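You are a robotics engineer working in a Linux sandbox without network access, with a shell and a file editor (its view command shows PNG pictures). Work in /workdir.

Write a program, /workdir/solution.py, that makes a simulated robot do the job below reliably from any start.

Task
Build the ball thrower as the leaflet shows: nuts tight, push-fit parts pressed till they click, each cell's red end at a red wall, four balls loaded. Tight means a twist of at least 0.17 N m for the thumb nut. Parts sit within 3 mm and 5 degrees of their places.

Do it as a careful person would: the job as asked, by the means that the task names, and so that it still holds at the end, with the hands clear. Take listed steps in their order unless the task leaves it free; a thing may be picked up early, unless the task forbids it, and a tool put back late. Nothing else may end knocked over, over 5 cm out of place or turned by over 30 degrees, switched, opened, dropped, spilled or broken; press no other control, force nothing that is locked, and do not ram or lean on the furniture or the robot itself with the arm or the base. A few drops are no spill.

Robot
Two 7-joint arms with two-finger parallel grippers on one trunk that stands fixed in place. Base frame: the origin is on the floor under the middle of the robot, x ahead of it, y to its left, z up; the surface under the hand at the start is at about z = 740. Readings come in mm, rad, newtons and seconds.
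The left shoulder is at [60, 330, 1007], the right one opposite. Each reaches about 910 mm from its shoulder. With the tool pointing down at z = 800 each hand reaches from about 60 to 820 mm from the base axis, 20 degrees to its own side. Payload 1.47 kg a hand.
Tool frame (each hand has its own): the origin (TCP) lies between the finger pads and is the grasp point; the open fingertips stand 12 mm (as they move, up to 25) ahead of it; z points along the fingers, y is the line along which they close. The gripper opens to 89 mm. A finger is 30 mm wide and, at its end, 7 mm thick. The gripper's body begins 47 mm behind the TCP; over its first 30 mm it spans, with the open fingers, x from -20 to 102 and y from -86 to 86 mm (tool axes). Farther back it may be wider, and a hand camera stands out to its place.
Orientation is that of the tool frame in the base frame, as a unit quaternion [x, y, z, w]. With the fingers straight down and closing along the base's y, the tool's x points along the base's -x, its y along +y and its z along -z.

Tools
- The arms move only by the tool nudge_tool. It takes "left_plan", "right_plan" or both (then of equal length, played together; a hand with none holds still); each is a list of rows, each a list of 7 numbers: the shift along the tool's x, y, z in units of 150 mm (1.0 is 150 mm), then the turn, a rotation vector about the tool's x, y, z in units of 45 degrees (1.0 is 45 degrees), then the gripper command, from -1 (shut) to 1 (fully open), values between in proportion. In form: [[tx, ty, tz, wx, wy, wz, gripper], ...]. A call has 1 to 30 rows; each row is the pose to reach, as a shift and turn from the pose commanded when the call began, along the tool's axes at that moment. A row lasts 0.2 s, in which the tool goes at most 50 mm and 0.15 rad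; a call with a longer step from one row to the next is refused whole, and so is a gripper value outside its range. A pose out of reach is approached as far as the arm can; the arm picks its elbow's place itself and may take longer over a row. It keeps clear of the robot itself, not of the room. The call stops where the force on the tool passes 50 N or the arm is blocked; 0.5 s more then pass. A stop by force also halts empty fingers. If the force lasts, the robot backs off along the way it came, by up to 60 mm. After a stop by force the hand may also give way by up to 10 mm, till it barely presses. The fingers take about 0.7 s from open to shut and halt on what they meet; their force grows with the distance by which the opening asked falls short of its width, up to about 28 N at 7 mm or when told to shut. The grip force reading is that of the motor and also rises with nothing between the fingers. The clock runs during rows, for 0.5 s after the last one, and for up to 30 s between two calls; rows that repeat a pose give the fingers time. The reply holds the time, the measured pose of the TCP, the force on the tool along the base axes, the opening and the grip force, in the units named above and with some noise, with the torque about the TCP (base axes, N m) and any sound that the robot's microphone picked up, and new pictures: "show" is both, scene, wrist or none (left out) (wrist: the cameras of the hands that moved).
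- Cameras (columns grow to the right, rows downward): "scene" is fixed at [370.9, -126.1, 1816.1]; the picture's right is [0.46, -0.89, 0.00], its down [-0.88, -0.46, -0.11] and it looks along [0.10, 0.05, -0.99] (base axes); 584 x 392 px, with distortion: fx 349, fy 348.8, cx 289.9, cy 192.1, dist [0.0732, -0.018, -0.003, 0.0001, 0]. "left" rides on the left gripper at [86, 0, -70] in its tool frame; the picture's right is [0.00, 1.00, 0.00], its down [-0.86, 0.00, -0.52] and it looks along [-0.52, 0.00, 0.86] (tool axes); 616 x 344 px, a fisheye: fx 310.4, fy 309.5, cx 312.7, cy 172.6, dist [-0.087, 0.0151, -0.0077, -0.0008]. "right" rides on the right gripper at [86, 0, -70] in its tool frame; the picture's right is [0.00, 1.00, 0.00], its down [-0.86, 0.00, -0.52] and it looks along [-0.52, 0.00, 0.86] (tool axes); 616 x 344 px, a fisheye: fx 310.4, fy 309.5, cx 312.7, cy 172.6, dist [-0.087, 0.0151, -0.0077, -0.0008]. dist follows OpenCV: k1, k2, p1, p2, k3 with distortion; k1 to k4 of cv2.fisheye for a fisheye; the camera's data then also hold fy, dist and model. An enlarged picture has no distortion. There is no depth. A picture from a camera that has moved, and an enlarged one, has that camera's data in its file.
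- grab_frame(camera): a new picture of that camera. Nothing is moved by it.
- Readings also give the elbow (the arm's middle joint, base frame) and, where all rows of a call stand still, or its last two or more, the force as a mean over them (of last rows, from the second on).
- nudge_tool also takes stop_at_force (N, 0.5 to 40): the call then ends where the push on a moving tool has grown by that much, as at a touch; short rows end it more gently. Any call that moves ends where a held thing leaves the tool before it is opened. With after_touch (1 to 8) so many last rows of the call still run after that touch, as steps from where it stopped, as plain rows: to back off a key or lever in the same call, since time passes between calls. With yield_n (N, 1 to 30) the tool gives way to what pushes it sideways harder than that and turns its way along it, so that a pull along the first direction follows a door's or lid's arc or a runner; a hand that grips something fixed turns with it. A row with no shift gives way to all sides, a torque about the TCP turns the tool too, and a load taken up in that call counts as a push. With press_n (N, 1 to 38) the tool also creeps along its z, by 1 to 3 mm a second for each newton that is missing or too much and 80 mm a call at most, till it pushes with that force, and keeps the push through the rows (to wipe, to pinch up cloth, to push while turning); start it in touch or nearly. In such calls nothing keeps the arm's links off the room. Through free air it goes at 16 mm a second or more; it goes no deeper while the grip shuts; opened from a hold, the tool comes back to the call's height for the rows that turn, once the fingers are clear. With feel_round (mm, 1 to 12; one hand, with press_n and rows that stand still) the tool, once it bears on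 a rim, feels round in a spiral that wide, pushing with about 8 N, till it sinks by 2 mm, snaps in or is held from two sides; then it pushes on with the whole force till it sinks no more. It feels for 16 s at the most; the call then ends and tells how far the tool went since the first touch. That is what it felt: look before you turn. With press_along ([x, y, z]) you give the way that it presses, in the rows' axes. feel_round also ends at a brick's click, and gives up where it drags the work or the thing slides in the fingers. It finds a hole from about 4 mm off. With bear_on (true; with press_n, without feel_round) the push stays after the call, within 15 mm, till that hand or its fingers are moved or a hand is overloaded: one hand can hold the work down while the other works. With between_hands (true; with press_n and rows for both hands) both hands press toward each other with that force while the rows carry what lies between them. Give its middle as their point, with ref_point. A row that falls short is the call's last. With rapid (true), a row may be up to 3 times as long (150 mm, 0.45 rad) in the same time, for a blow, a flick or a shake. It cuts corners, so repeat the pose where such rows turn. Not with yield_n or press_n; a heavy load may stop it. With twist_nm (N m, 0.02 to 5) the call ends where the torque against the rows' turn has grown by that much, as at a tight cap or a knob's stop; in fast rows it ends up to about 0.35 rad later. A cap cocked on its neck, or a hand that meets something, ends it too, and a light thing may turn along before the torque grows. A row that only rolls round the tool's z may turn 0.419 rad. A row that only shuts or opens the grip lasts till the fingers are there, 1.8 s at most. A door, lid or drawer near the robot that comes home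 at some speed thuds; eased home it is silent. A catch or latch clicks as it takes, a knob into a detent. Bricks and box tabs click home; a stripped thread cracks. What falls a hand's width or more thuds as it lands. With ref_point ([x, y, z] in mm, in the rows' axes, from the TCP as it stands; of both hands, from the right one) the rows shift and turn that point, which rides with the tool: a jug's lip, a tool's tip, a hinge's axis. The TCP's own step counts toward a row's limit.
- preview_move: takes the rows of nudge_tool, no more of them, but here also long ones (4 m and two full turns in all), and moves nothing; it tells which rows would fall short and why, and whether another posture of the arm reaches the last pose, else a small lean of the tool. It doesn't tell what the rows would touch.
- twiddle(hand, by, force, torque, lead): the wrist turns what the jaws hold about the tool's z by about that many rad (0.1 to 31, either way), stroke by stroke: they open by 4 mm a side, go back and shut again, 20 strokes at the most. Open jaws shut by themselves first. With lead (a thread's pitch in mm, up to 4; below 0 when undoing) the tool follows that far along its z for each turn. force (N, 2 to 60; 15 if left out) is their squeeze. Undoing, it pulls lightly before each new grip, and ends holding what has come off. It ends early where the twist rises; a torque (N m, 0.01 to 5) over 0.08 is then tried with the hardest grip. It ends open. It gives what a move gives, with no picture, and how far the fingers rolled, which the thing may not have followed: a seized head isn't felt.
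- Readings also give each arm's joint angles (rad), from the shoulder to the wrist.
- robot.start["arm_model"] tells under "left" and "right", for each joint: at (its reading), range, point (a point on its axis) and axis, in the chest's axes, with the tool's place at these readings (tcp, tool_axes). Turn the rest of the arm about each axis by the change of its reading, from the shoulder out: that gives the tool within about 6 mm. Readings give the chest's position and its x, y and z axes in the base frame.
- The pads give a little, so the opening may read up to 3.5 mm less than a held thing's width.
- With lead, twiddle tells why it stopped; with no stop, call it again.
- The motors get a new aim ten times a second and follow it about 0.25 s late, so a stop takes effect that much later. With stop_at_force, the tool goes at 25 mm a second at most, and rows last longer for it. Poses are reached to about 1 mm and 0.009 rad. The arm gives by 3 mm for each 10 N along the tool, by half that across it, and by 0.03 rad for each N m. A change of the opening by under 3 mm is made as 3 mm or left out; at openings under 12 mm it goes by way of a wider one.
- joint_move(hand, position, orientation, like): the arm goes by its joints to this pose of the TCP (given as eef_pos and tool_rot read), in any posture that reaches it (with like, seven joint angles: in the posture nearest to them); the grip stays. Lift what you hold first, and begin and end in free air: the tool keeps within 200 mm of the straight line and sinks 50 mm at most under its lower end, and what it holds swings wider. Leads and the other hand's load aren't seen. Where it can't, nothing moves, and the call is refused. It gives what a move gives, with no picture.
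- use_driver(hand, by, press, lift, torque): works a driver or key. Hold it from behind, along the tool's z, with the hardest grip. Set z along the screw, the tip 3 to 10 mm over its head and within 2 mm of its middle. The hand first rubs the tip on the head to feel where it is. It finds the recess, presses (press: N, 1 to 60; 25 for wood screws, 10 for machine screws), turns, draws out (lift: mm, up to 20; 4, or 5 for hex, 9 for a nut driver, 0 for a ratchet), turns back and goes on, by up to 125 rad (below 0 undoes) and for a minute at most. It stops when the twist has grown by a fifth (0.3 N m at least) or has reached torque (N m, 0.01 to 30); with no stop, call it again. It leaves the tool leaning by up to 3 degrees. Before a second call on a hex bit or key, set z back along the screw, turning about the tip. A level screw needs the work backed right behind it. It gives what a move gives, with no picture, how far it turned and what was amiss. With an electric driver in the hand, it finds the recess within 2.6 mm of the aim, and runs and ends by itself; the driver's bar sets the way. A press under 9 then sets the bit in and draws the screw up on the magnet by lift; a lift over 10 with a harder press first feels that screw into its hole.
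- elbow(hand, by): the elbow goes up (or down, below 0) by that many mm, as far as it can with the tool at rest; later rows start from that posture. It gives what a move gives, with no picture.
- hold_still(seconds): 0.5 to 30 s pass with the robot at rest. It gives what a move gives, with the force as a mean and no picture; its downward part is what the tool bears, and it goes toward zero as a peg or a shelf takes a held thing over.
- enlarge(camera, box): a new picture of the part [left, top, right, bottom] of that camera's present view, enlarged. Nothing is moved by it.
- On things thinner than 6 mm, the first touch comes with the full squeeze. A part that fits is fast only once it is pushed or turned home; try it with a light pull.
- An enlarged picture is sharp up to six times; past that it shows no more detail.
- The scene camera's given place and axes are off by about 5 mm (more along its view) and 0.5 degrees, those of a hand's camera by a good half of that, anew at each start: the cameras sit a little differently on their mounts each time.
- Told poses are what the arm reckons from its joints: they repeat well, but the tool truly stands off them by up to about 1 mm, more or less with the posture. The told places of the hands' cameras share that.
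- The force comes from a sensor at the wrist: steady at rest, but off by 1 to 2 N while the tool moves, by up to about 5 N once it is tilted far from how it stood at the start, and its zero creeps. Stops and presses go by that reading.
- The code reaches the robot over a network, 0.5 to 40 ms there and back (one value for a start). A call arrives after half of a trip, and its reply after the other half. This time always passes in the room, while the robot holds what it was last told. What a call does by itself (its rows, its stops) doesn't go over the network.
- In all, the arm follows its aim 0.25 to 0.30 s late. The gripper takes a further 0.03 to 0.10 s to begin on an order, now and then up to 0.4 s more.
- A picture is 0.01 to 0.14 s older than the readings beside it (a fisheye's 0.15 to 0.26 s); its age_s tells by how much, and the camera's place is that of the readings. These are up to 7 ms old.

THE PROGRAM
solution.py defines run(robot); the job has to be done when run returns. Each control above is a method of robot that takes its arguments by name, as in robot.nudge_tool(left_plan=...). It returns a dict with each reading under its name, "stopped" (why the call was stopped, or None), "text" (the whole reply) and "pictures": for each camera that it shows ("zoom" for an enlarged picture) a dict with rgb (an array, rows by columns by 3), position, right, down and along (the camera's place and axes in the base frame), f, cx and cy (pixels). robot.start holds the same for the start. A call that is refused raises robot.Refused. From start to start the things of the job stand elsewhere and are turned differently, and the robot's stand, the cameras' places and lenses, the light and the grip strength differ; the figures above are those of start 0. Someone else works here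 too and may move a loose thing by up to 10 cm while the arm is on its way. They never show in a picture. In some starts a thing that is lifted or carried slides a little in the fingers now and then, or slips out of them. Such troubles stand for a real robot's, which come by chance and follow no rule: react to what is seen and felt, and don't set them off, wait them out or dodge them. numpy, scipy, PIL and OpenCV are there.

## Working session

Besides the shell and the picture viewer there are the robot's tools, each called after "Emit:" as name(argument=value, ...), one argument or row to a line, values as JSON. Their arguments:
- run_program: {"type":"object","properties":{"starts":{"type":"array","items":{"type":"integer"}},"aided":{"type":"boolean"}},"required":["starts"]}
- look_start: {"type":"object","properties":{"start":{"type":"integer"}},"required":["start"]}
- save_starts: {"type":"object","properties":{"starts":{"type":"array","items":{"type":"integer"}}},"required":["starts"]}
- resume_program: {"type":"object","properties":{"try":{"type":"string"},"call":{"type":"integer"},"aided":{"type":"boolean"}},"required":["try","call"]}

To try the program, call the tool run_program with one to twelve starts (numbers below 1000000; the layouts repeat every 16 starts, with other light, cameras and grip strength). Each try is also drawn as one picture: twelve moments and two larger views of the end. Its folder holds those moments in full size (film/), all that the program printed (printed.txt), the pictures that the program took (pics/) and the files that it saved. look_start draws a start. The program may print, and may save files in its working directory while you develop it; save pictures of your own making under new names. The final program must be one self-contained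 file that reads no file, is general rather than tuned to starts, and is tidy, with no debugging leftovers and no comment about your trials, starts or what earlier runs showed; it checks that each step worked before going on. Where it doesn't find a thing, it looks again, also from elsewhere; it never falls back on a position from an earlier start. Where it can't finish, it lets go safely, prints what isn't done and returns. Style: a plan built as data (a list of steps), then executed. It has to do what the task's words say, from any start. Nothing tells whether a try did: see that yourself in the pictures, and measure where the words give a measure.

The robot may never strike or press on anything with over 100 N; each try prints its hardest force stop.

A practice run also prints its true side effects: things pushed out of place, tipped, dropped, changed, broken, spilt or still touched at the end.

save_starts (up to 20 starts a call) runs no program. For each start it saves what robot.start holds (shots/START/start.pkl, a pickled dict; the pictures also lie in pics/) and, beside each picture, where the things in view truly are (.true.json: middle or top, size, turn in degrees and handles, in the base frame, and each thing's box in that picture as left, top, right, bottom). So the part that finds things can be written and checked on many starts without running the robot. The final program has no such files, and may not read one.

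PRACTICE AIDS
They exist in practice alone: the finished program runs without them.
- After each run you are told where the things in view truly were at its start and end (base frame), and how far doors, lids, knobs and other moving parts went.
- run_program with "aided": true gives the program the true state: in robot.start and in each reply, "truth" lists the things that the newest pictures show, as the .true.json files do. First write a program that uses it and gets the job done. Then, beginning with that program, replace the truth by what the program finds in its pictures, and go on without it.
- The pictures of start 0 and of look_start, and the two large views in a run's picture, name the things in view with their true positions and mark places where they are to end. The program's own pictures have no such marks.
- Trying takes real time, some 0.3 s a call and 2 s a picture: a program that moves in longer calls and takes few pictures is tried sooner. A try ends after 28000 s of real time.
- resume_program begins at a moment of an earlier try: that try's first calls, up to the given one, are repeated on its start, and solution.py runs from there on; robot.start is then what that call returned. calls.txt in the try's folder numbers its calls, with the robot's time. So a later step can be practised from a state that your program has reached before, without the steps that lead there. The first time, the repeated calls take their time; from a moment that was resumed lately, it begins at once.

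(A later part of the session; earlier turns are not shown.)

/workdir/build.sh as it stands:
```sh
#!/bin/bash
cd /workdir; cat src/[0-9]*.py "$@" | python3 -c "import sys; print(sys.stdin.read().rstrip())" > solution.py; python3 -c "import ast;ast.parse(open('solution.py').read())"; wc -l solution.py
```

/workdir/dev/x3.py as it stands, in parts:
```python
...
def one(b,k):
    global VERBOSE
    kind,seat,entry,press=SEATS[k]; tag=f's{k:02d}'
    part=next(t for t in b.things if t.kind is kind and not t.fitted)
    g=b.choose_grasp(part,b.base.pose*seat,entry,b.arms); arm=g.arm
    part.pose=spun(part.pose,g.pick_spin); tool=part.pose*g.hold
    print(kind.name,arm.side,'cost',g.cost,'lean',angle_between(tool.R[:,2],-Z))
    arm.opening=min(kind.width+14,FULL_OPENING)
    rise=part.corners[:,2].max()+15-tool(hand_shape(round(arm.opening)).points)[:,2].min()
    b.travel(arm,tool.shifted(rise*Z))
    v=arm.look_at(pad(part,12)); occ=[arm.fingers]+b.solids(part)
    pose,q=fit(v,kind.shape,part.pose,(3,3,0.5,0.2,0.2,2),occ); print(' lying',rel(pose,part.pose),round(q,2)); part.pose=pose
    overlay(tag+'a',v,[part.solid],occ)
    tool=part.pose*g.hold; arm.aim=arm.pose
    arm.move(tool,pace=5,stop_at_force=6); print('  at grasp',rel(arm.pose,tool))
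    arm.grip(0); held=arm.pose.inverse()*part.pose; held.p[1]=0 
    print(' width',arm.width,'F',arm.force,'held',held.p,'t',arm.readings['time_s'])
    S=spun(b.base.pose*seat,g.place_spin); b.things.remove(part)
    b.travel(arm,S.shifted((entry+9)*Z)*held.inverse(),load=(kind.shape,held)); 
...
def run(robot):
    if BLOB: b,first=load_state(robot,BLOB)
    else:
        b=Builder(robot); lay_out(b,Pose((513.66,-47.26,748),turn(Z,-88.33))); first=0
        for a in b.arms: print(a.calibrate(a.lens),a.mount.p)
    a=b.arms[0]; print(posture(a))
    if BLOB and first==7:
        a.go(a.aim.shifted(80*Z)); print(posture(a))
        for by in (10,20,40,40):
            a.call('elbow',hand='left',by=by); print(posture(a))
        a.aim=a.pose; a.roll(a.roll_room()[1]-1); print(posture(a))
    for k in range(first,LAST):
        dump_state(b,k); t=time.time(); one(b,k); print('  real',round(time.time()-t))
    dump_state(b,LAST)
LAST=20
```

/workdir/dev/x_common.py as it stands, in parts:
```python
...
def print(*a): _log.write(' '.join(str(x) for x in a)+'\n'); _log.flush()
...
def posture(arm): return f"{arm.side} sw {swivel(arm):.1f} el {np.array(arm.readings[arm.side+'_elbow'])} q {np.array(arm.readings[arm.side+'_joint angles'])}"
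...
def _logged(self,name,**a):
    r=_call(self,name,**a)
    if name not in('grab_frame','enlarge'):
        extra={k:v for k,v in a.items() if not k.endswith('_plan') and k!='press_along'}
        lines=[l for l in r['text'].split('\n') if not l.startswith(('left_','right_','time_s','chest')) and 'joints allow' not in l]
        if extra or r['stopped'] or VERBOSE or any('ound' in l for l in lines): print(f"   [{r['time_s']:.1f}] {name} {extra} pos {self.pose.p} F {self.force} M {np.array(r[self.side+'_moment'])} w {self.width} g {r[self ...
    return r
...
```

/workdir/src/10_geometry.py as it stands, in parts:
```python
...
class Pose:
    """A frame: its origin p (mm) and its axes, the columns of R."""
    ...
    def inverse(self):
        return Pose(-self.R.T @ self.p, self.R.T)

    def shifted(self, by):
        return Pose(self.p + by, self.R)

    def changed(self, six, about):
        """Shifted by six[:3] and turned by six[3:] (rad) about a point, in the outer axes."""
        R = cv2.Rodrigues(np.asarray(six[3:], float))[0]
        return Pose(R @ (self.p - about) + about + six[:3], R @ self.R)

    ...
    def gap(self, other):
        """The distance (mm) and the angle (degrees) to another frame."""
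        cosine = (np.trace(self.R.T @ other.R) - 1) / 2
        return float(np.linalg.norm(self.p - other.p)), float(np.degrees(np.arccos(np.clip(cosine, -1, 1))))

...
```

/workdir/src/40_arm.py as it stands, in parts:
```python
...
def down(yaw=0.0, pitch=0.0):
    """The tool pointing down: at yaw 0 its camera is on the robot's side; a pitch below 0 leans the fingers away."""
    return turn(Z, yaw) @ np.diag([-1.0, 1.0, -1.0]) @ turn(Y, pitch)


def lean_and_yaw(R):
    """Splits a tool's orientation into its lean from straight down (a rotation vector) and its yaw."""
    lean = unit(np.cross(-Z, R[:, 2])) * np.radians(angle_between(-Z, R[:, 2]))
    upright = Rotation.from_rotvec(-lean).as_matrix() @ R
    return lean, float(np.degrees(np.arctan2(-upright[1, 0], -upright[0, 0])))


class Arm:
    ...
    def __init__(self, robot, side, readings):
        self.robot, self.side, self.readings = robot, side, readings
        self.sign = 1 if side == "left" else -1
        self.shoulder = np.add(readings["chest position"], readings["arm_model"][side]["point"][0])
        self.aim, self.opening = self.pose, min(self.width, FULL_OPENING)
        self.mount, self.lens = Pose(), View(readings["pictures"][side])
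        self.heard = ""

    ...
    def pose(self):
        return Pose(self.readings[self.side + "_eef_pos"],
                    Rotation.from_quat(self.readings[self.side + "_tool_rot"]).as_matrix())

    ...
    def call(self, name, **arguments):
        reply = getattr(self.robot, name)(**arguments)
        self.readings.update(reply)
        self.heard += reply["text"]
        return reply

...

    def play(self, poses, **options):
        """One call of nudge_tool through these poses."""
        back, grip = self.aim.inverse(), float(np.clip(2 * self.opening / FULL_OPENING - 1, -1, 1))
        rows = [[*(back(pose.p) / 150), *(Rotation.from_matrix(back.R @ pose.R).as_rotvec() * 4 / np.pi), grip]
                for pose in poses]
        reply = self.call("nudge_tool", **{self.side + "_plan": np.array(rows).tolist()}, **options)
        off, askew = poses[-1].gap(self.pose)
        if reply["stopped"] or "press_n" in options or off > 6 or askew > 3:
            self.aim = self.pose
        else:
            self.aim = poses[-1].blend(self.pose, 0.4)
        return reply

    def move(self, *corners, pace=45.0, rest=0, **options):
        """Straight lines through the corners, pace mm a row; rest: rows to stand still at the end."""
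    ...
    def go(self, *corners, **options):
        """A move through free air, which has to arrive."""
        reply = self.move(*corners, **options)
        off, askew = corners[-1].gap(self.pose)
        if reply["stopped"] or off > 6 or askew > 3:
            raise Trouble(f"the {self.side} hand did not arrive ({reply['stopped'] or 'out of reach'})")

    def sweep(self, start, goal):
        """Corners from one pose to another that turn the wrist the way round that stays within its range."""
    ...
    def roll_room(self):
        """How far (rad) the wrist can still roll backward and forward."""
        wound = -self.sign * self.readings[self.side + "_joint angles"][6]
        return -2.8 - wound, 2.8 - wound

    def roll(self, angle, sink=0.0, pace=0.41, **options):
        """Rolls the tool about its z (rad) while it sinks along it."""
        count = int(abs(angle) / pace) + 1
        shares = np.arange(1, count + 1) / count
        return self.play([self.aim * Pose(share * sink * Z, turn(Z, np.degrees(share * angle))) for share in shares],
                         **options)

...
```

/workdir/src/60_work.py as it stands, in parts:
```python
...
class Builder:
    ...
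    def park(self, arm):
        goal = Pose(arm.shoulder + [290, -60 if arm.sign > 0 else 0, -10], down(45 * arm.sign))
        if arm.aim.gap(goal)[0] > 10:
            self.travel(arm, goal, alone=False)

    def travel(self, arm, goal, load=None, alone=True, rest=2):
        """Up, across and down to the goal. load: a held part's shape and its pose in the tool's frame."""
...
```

```bash
cd /workdir && python3 - <<'E'
s=open('src/40_arm.py').read()
s=s.replace('''        self.shoulder = np.add(readings["chest position"], readings["arm_model"][side]["point"][0])
''','''        self.model = {key: np.array(value) for key, value in readings["arm_model"][side].items()}
        self.chest = Pose(readings["chest position"], np.transpose(readings["chest axes"]))
        self.shoulder = self.chest(self.model["point"][0])
''')
s=s.replace('''    def play(self, poses''','''    def upright_angles(self, tool):
        """The joint angles that reach that pose with the elbow straight above the line from shoulder to wrist."""
        way, goal = tool.p - self.shoulder, self.chest.inverse() * tool
        angles = np.array([-self.sign * np.arctan2(way[1], way[0]), 0.3, 0, 1.7, 0, 1.2,
                           np.radians(self.posture(tool)[2]) - np.pi])
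        for _ in range(25):
            link, points, axes = Pose(), [], []
            for point, axis, angle in zip(self.model["point"], self.model["axis"], angles - self.model["at"]):
                points.append(link(point))
                axes.append(link.R @ axis)
                link = link * Pose().changed(np.r_[0, 0, 0, axis * angle], point)
            tcp = link * Pose(self.model["tcp"], self.model["tool_axes"].T)
            miss = np.r_[(goal.p - tcp.p) / 300, Rotation.from_matrix(goal.R @ tcp.R.T).as_rotvec()]
            slopes = np.hstack([np.cross(axes, tcp.p - points) / 300, axes]).T * [1, 1, 0, 1, 1, 1, 1]
            angles += np.clip(slopes.T @ np.linalg.solve(slopes @ slopes.T + 0.003 * np.eye(6), miss), -0.3, 0.3)
        return angles

    def swing(self, goal):
        """Goes by the joints, which also sets the elbow upright again."""
        self.call("joint_move", hand=self.side, position=goal.p.tolist(), like=self.upright_angles(goal).tolist(),
                  orientation=Rotation.from_matrix(goal.R).as_quat().tolist())
        self.aim = self.pose

    def play(self, poses''')
open('src/40_arm.py','w').write(s)
E
cat > dev/x4.py <<'E'
def run(robot):
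    b=Builder(robot); b.things=[]; arm=b.arms[0]
    def say(n,g=None): print(f"{n:14s} t {arm.readings['time_s']:.1f}",posture(arm),arm.pose.p,round(lean_and_yaw(arm.pose.R)[1]),*( ['like',arm.upright_angles(g)] if g else []))
    def sw(n,g): arm.swing(g); say(n,g)
    arm=b.arms[1]; sw('park right',Pose((380,-330,1000),down(-45)))
    arm=b.arms[0]; say('start')
    A=Pose((460,50,960),down(0)); sw('A',A)
    arm.go(A.shifted(-70*Z)); say('low')
    for i in range(3):
        arm.roll(arm.roll_room()[0]); say('roll back')
        arm.roll(arm.roll_room()[1],sink=1); say('roll fwd')
    sw('swing back',Pose(arm.aim.p,down(290)))
    arm.roll(arm.roll_room()[1],sink=1); say('roll fwd')
    sw('swing back',Pose(arm.aim.p,down(290)))
    sw('left',Pose((450,300,900),down(90)))
    arm.go(*arm.sweep(arm.aim,Pose((465,-145,900),down(30)))); say('carry')
    for i in range(2):
        arm.roll(arm.roll_room()[0]); say('roll back')
        arm.roll(arm.roll_room()[1],sink=1); say('roll fwd')
    sw('park',Pose((380,300,1000),down(45)))
    sw('lean',Pose((450,150,930),down(90,40)))
    arm.go(*arm.sweep(arm.aim,Pose((465,0,930),down(120,-40)))); say('carry')
    sw('park',Pose((380,300,1000),down(45)))
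    try: sw('far',Pose((900,0,1000),down(45)))
    except robot.Refused as e: print('refused',e)
E
./build.sh dev/x_common.py dev/x4.py
```

```text
912 solution.py
```

Emit:
run_program(
  starts=[16],
)

```text
start 16: the program ran to its end; ended at 73 s after 23 calls; force stops 0; side effects: none; picture: runs/016_start16/film.png
truly, at the start (base frame, mm): thrower base middle [514.0, -47.0, 781.0], turned -88.0 degrees; clamp plate middle [554.0, -216.0, 760.0], turned 2.0 degrees; motor middle [514.0, 123.0, 781.0], turned -88.0 degrees; spacer middle [449.0, 121.0, 764.0], turned -88.0 degrees; motor middle [512.0, 183.0, 781.0], turned -88.0 degrees; spacer middle [447.0, 176.0, 764.0], turned -88.0 degrees; practice ball middle [589.0, 276.0, 768.0], turned -88.0 degrees; practice ball middle [591.0, 206.0, 768.0], turned -88.0 degrees; practice ball middle [659.0, 278.0, 768.0], turned -88.0 degrees; practice ball middle [661.0, 208.0, 768.0], turned -88.0 degrees; thumb nut middle [450.0, 242.0, 755.0], turned -88.0 degrees; flywheel middle [676.0, -287.0, 759.0], turned -88.0 degrees; lithium cell middle [469.0, -378.0, 757.0], turned -88.0 degrees; thumb nut middle [449.0, 302.0, 755.0], turned -88.0 degrees; flywheel middle [679.0, -377.0, 759.0], turned -88.0 degrees; lithium cell middle [524.0, -377.0, 757.0], turned -88.0 degrees
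truly, at the end (base frame, mm): thrower base middle [514.0, -47.0, 781.0], turned -88.0 degrees; clamp plate middle [554.0, -216.0, 760.0], turned 2.0 degrees; motor middle [514.0, 123.0, 781.0], turned -88.0 degrees; spacer middle [449.0, 121.0, 764.0], turned -88.0 degrees; motor middle [512.0, 183.0, 781.0], turned -88.0 degrees; spacer middle [447.0, 176.0, 764.0], turned -88.0 degrees; practice ball middle [589.0, 276.0, 768.0], turned -88.0 degrees; practice ball middle [591.0, 206.0, 768.0], turned -88.0 degrees; practice ball middle [659.0, 278.0, 768.0], turned -88.0 degrees; practice ball middle [661.0, 208.0, 768.0], turned -88.0 degrees; thumb nut middle [450.0, 242.0, 755.0], turned -88.0 degrees; flywheel middle [676.0, -287.0, 759.0], turned -88.0 degrees; lithium cell middle [469.0, -378.0, 757.0], turned -88.0 degrees; thumb nut middle [449.0, 302.0, 755.0], turned -88.0 degrees; flywheel middle [679.0, -377.0, 759.0], turned -88.0 degrees; lithium cell middle [524.0, -377.0, 757.0], turned -88.0 degrees
```

```bash
cd /workdir; cut -c1-260 runs/016_start16/log.txt | grep -v "joint_move {.*| *$" | sed "s/{'hand.*}//"
```

```text
   [2.0] joint_move {'hand': 'right', 'position': [380.0, -330.0, 1000.0], 'like': [-0.0006088825274700785, -0.538268276739166, 0.0, 2.442206763303766, -5.394129597590809e-05, 1.2375309827259666, -2.35622712350096], 'orientation': [0.3826834323650898, 0.923879
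park right     t 2.0 right sw -0.1 el [ -43.9 -329.1 1286.1] q [-0.01 -0.53  0.    2.44  0.01  1.24 -2.36] [ 379.8 -330.2  999.5] -45 like [-0.   -0.54  0.    2.44 -0.    1.24 -2.36]
start          t 2.0 left sw 9.5 el [  81.9  363.9 1301.9] q [ 1.15 -0.21 -0.7   1.92 -0.14  1.38 -2.66] [ 464.5  173.9 1066.9] 0
   [3.6] joint_move  pos [460.2  
A              t 3.6 left sw -0.1 el [ 120.   287.1 1295.2] q [ 0.61  0.07  0.    1.98 -0.    1.1  -2.52] [460.2  49.1 959.3] 0 like [ 0.61  0.07  0.    1.98 -0.    1.09 -2.53]
low            t 4.6 left sw 0.1 el [ 138.   276.  1288.6] q [ 0.6   0.15  0.01  2.09 -0.    0.9  -2.53] [460.2  50.7 891. ] 0
roll back      t 7.8 left sw -2.5 el [ 131.   267.1 1288.9] q [ 0.87  0.15 -0.27  2.1   0.05  0.9   2.77] [459.7  51.1 890.4] -54
roll fwd       t 11.2 left sw 1.2 el [ 141.   280.  1289.2] q [ 0.48  0.15  0.14  2.09 -0.02  0.9  -2.75] [459.8  50.6 889.9] -14
roll back      t 14.6 left sw -2.5 el [ 131.   266.9 1289. ] q [ 0.87  0.15 -0.27  2.1   0.05  0.89  2.75] [460.1  50.3 889.9] -55
roll fwd       t 18.0 left sw 1.3 el [ 140.8  280.2 1289.1] q [ 0.47  0.15  0.14  2.1  -0.03  0.89 -2.75] [460.1  51.1 889. ] -14
roll back      t 21.4 left sw -3.2 el [ 130.   264.1 1288.9] q [ 0.94  0.16 -0.34  2.1   0.07  0.89  2.74] [459.7  50.6 888.6] -55
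roll fwd       t 24.8 left sw 0.7 el [ 140.1  277.9 1289. ] q [ 0.55  0.15  0.07  2.1  -0.01  0.89 -2.75] [459.2  50.8 888. ] -13
   [31.5] joint_move {'hand': 'left', 'position': [459.6175532810005, 50.72508812034294, 887.8435251422135], 'like': [0.6102695509638212, 0.1518517024349409, 0.0, 2.0956904922304025, -1.684525500615582e-05, 0.8938592086897691, 2.529788763527137], 'orientation'
swing back     t 31.5 left sw -0.4 el [ 136.9  274.1 1289.1] q [ 0.65  0.15 -0.04  2.1   0.01  0.89  2.53] [459.6  50.8 888. ] -70 like [ 0.61  0.15  0.    2.1  -0.    0.89  2.53]
roll fwd       t 34.9 left sw 3.7 el [ 147.9  287.9 1287.9] q [ 0.24  0.16  0.38  2.1  -0.08  0.89 -2.75] [459.3  50.4 886.3] -16
   [41.6] joint_move {'hand': 'left', 'position': [459.4823577690431, 50.641282126954174, 886.720006002467], 'like': [0.6105691846891159, 0.15333617237805267, 0.0, 2.097314996837389, -1.6858107938624642e-05, 0.8907500998678343, 2.530088342425037], 'orientation
swing back     t 41.6 left sw 0.0 el [ 140.3  274.  1287.9] q [0.6  0.15 0.01 2.09 0.   0.9  2.53] [459.2  50.1 886.1] -70 like [ 0.61  0.15  0.    2.1  -0.    0.89  2.53]
   [46.9] joint_move {'hand': 'left', 'position': [450.0, 300.0, 900.0], 'like': [0.07717213746992602, -0.1720348216242183, 0.0, 2.4317257699472647, -4.3254818916303465e-05, 0.8817155505498886, -1.4939484817030515], 'orientation': [-0.7071067811865475, 0.70710
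left           t 46.9 left sw 0.0 el [  61.   330.  1305.1] q [ 0.07 -0.17  0.    2.44  0.    0.88 -1.49] [450.1 300.  899.8] 90 like [ 0.08 -0.17  0.    2.43 -0.    0.88 -1.49]
carry          t 49.5 left sw 13.6 el [ 224.1  197.  1217.2] q [ 0.59  0.62  0.38  1.42 -0.24  1.16 -1.62] [ 464.  -145.2  899.3] 30
roll back      t 52.3 left sw -13.5 el [ 163.9  148.2 1219. ] q [ 1.14  0.61 -0.38  1.43  0.24  1.15  2.52] [ 463.7 -145.   899.7] -77
roll fwd       t 55.4 left sw 20.0 el [ 237.1  209.9 1214. ] q [ 0.47  0.65  0.55  1.43 -0.35  1.17 -2.47] [ 463.7 -144.9  899. ] -22
roll back      t 58.6 left sw -12.6 el [ 166.  150. 1219.] q [ 1.13  0.61 -0.36  1.43  0.23  1.14  2.48] [ 463.9 -144.1  897.9] -80
roll fwd       t 61.8 left sw 19.4 el [ 236.   207.9 1214.1] q [ 0.48  0.65  0.53  1.43 -0.34  1.16 -2.48] [ 463.5 -145.3  898. ] -23
   [64.7] joint_move {'hand': 'left', 'position': [380.0, 300.0, 1000.0], 'like': [0.09375660575659966, -0.5321462873428311, 0.0, 2.4378049408960183, -4.6355339543176594e-05, 1.2357663782666681, -2.262753906588663], 'orientation': [-0.3826834323650898, 0.92387
park           t 64.7 left sw 0.7 el [ -43.   342.9 1285.9] q [ 0.12 -0.53 -0.02  2.44 -0.01  1.24 -2.25] [380.3 300.2 999.6] 45 like [ 0.09 -0.53  0.    2.44 -0.    1.24 -2.26]
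   [67.4] joint_move {'hand': 'left', 'position': [450.0, 150.0, 930.0], 'like': [0.1408643500233546, -0.12971381649286565, 0.0, 2.4128288964029236, 0.884899761441675, 0.9655547230539656, -1.9956269308307129], 'orientation': [-0.6644630243886746, 0.66446302438
lean           t 67.4 left sw -0.0 el [  74.1  329.  1303.9] q [ 0.18 -0.13 -0.04  2.41  0.88  0.96 -2.  ] [450.4 149.7 930.2] 90 like [ 0.14 -0.13  0.    2.41  0.88  0.97 -2.  ]
carry          t 70.3 left sw 5.7 el [ 255.9  154.  1146. ] q [ 0.69  0.91  0.19  0.83 -0.3   2.09 -0.24] [464.5   0.3 929.5] 120
   [73.4] joint_move {'hand': 'left', 'position': [380.0, 300.0, 1000.0], 'like': [0.09375660575659966, -0.5321462873428311, 0.0, 2.4378049408960183, -4.6355339543176594e-05, 1.2357663782666681, -2.262753906588663], 'orientation': [-0.3826834323650898, 0.92387
park           t 73.4 left sw 0.9 el [ -42.1  344.2 1286. ] q [ 0.12 -0.53 -0.02  2.44 -0.02  1.24 -2.25] [ 379.8  300.5 1000.1] 45 like [ 0.09 -0.53  0.    2.44 -0.    1.24 -2.26]
refused it found no way there; nothing moved
```

```bash
cd /workdir && python3 - <<'E'
s=open('src/60_work.py').read()
s=s.replace('''        goal = Pose(arm.shoulder + [290, -60 if arm.sign > 0 else 0, -10], down(45 * arm.sign))
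        if arm.aim.gap(goal)[0] > 10:
            self.travel(arm, goal, alone=False)
''','''        goal = Pose(arm.shoulder + [300, -30 if arm.sign > 0 else 0, 0], down(45 * arm.sign))
        if arm.aim.gap(goal)[0] > 10:
            if arm.aim.p[2] < 950:
                arm.move(arm.aim.shifted((950 - arm.aim.p[2]) * Z))
            arm.swing(goal)
''')
open('src/60_work.py','w').write(s)
s=open('dev/x3.py').read()
a=s.index("    a=b.arms[0]; print(posture(a))"); b=s.index("    for k in range(first,LAST)")
s=s[:a]+"    for a in b.arms: b.park(a)\n"+s[b:]
s=s.replace("    b.travel(arm,tool.shifted(rise*Z))\n","    if abs(arm.readings[arm.side+'_joint angles'][2])>0.45: arm.move(arm.aim.shifted(60*Z)); arm.swing(arm.aim)\n    b.travel(arm,tool.shifted(rise*Z))\n")
open('dev/x3.py','w').write(s)
s=open('dev/x_common.py').read()
s=s.replace("and k!='press_along'}","and k not in('press_along','like','position','orientation')}")
open('dev/x_common.py','w').write(s)
E
./build.sh dev/x_common.py dev/x_blob.py dev/x3.py
```

```text
995 solution.py
```

Emit:
resume_program(
  try="013_start16",
  call=211,
)

```text
start 16: the program crashed; ended at 613 s after 162 calls; force stops 0; side effects: mk hopper is still touched; picture: runs/017_start16/film.png
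truly, at the start (base frame, mm): thrower base middle [514.0, -47.0, 781.0], turned -88.0 degrees; clamp plate middle [554.0, -216.0, 760.0], turned 2.0 degrees; motor middle [514.0, 123.0, 781.0], turned -88.0 degrees; spacer middle [449.0, 121.0, 764.0], turned -88.0 degrees; motor middle [512.0, 183.0, 781.0], turned -88.0 degrees; spacer middle [447.0, 176.0, 764.0], turned -88.0 degrees; practice ball middle [589.0, 276.0, 768.0], turned -88.0 degrees; practice ball middle [591.0, 206.0, 768.0], turned -88.0 degrees; practice ball middle [659.0, 278.0, 768.0], turned -88.0 degrees; practice ball middle [661.0, 208.0, 768.0], turned -88.0 degrees; thumb nut middle [450.0, 242.0, 755.0], turned -88.0 degrees; flywheel middle [676.0, -287.0, 759.0], turned -88.0 degrees; lithium cell middle [469.0, -378.0, 757.0], turned -88.0 degrees; thumb nut middle [449.0, 302.0, 755.0], turned -88.0 degrees; flywheel middle [679.0, -377.0, 759.0], turned -88.0 degrees; lithium cell middle [524.0, -377.0, 757.0], turned -88.0 degrees
truly, at the end (base frame, mm): thrower base middle [517.0, -41.0, 781.0], turned -89.0 degrees; clamp plate middle [468.0, -41.0, 800.0], turned 91.0 degrees; motor middle [467.0, -89.0, 799.0], turned -119.0 degrees; spacer middle [468.0, -137.0, 782.0], turned -118.0 degrees; motor middle [466.0, 6.0, 799.0], turned -88.0 degrees; spacer middle [466.0, 54.0, 782.0], turned -104.0 degrees; practice ball middle [591.0, 276.0, 768.0], turned -88.0 degrees; practice ball middle [593.0, 206.0, 768.0], turned -88.0 degrees; practice ball middle [661.0, 279.0, 768.0], turned -88.0 degrees; practice ball middle [663.0, 209.0, 768.0], turned -88.0 degrees; thumb nut middle [468.0, -137.0, 810.0], turned 173.0 degrees; flywheel middle [466.0, 6.0, 826.0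], turned -56.0 degrees; lithium cell middle [572.0, 38.0, 777.0], turned -89.0 degrees; thumb nut middle [466.0, 55.0, 810.0], turned -161.0 degrees; flywheel middle [467.0, -89.0, 826.0], turned -57.0 degrees; lithium cell middle [532.0, 37.0, 784.0], turned -89.0 degrees
Traceback (most recent call last):
  File "solution.py", line 993, in run
    dump_state(b,k); t=time.time(); one(b,k); print('  real',round(time.time()-t))
                                    ~~~^^^^^
  File "solution.py", line 939, in one
    b.travel(arm,S.shifted((entry+9)*Z)*held.inverse(),load=(kind.shape,held));
    ~~~~~~~~^^^^^^^^^^^^^^^^^^^^^^^^^^^^^^^^^^^^^^^^^^^^^^^^^^^^^^^^^^^^^^^^^^
  File "solution.py", line 788, in travel
    arm.go(*rise, *arm.sweep(first, last), *fall, rest=rest)
    ~~~~~~^^^^^^^^^^^^^^^^^^^^^^^^^^^^^^^^^^^^^^^^^^^^^^^^^^
  File "solution.py", line 644, in go
    raise Trouble(f"the {self.side} hand did not arrive ({reply['stopped'] or 'out of reach'})")
<run_path>.Trouble: the left hand did not arrive (out of reach)
```

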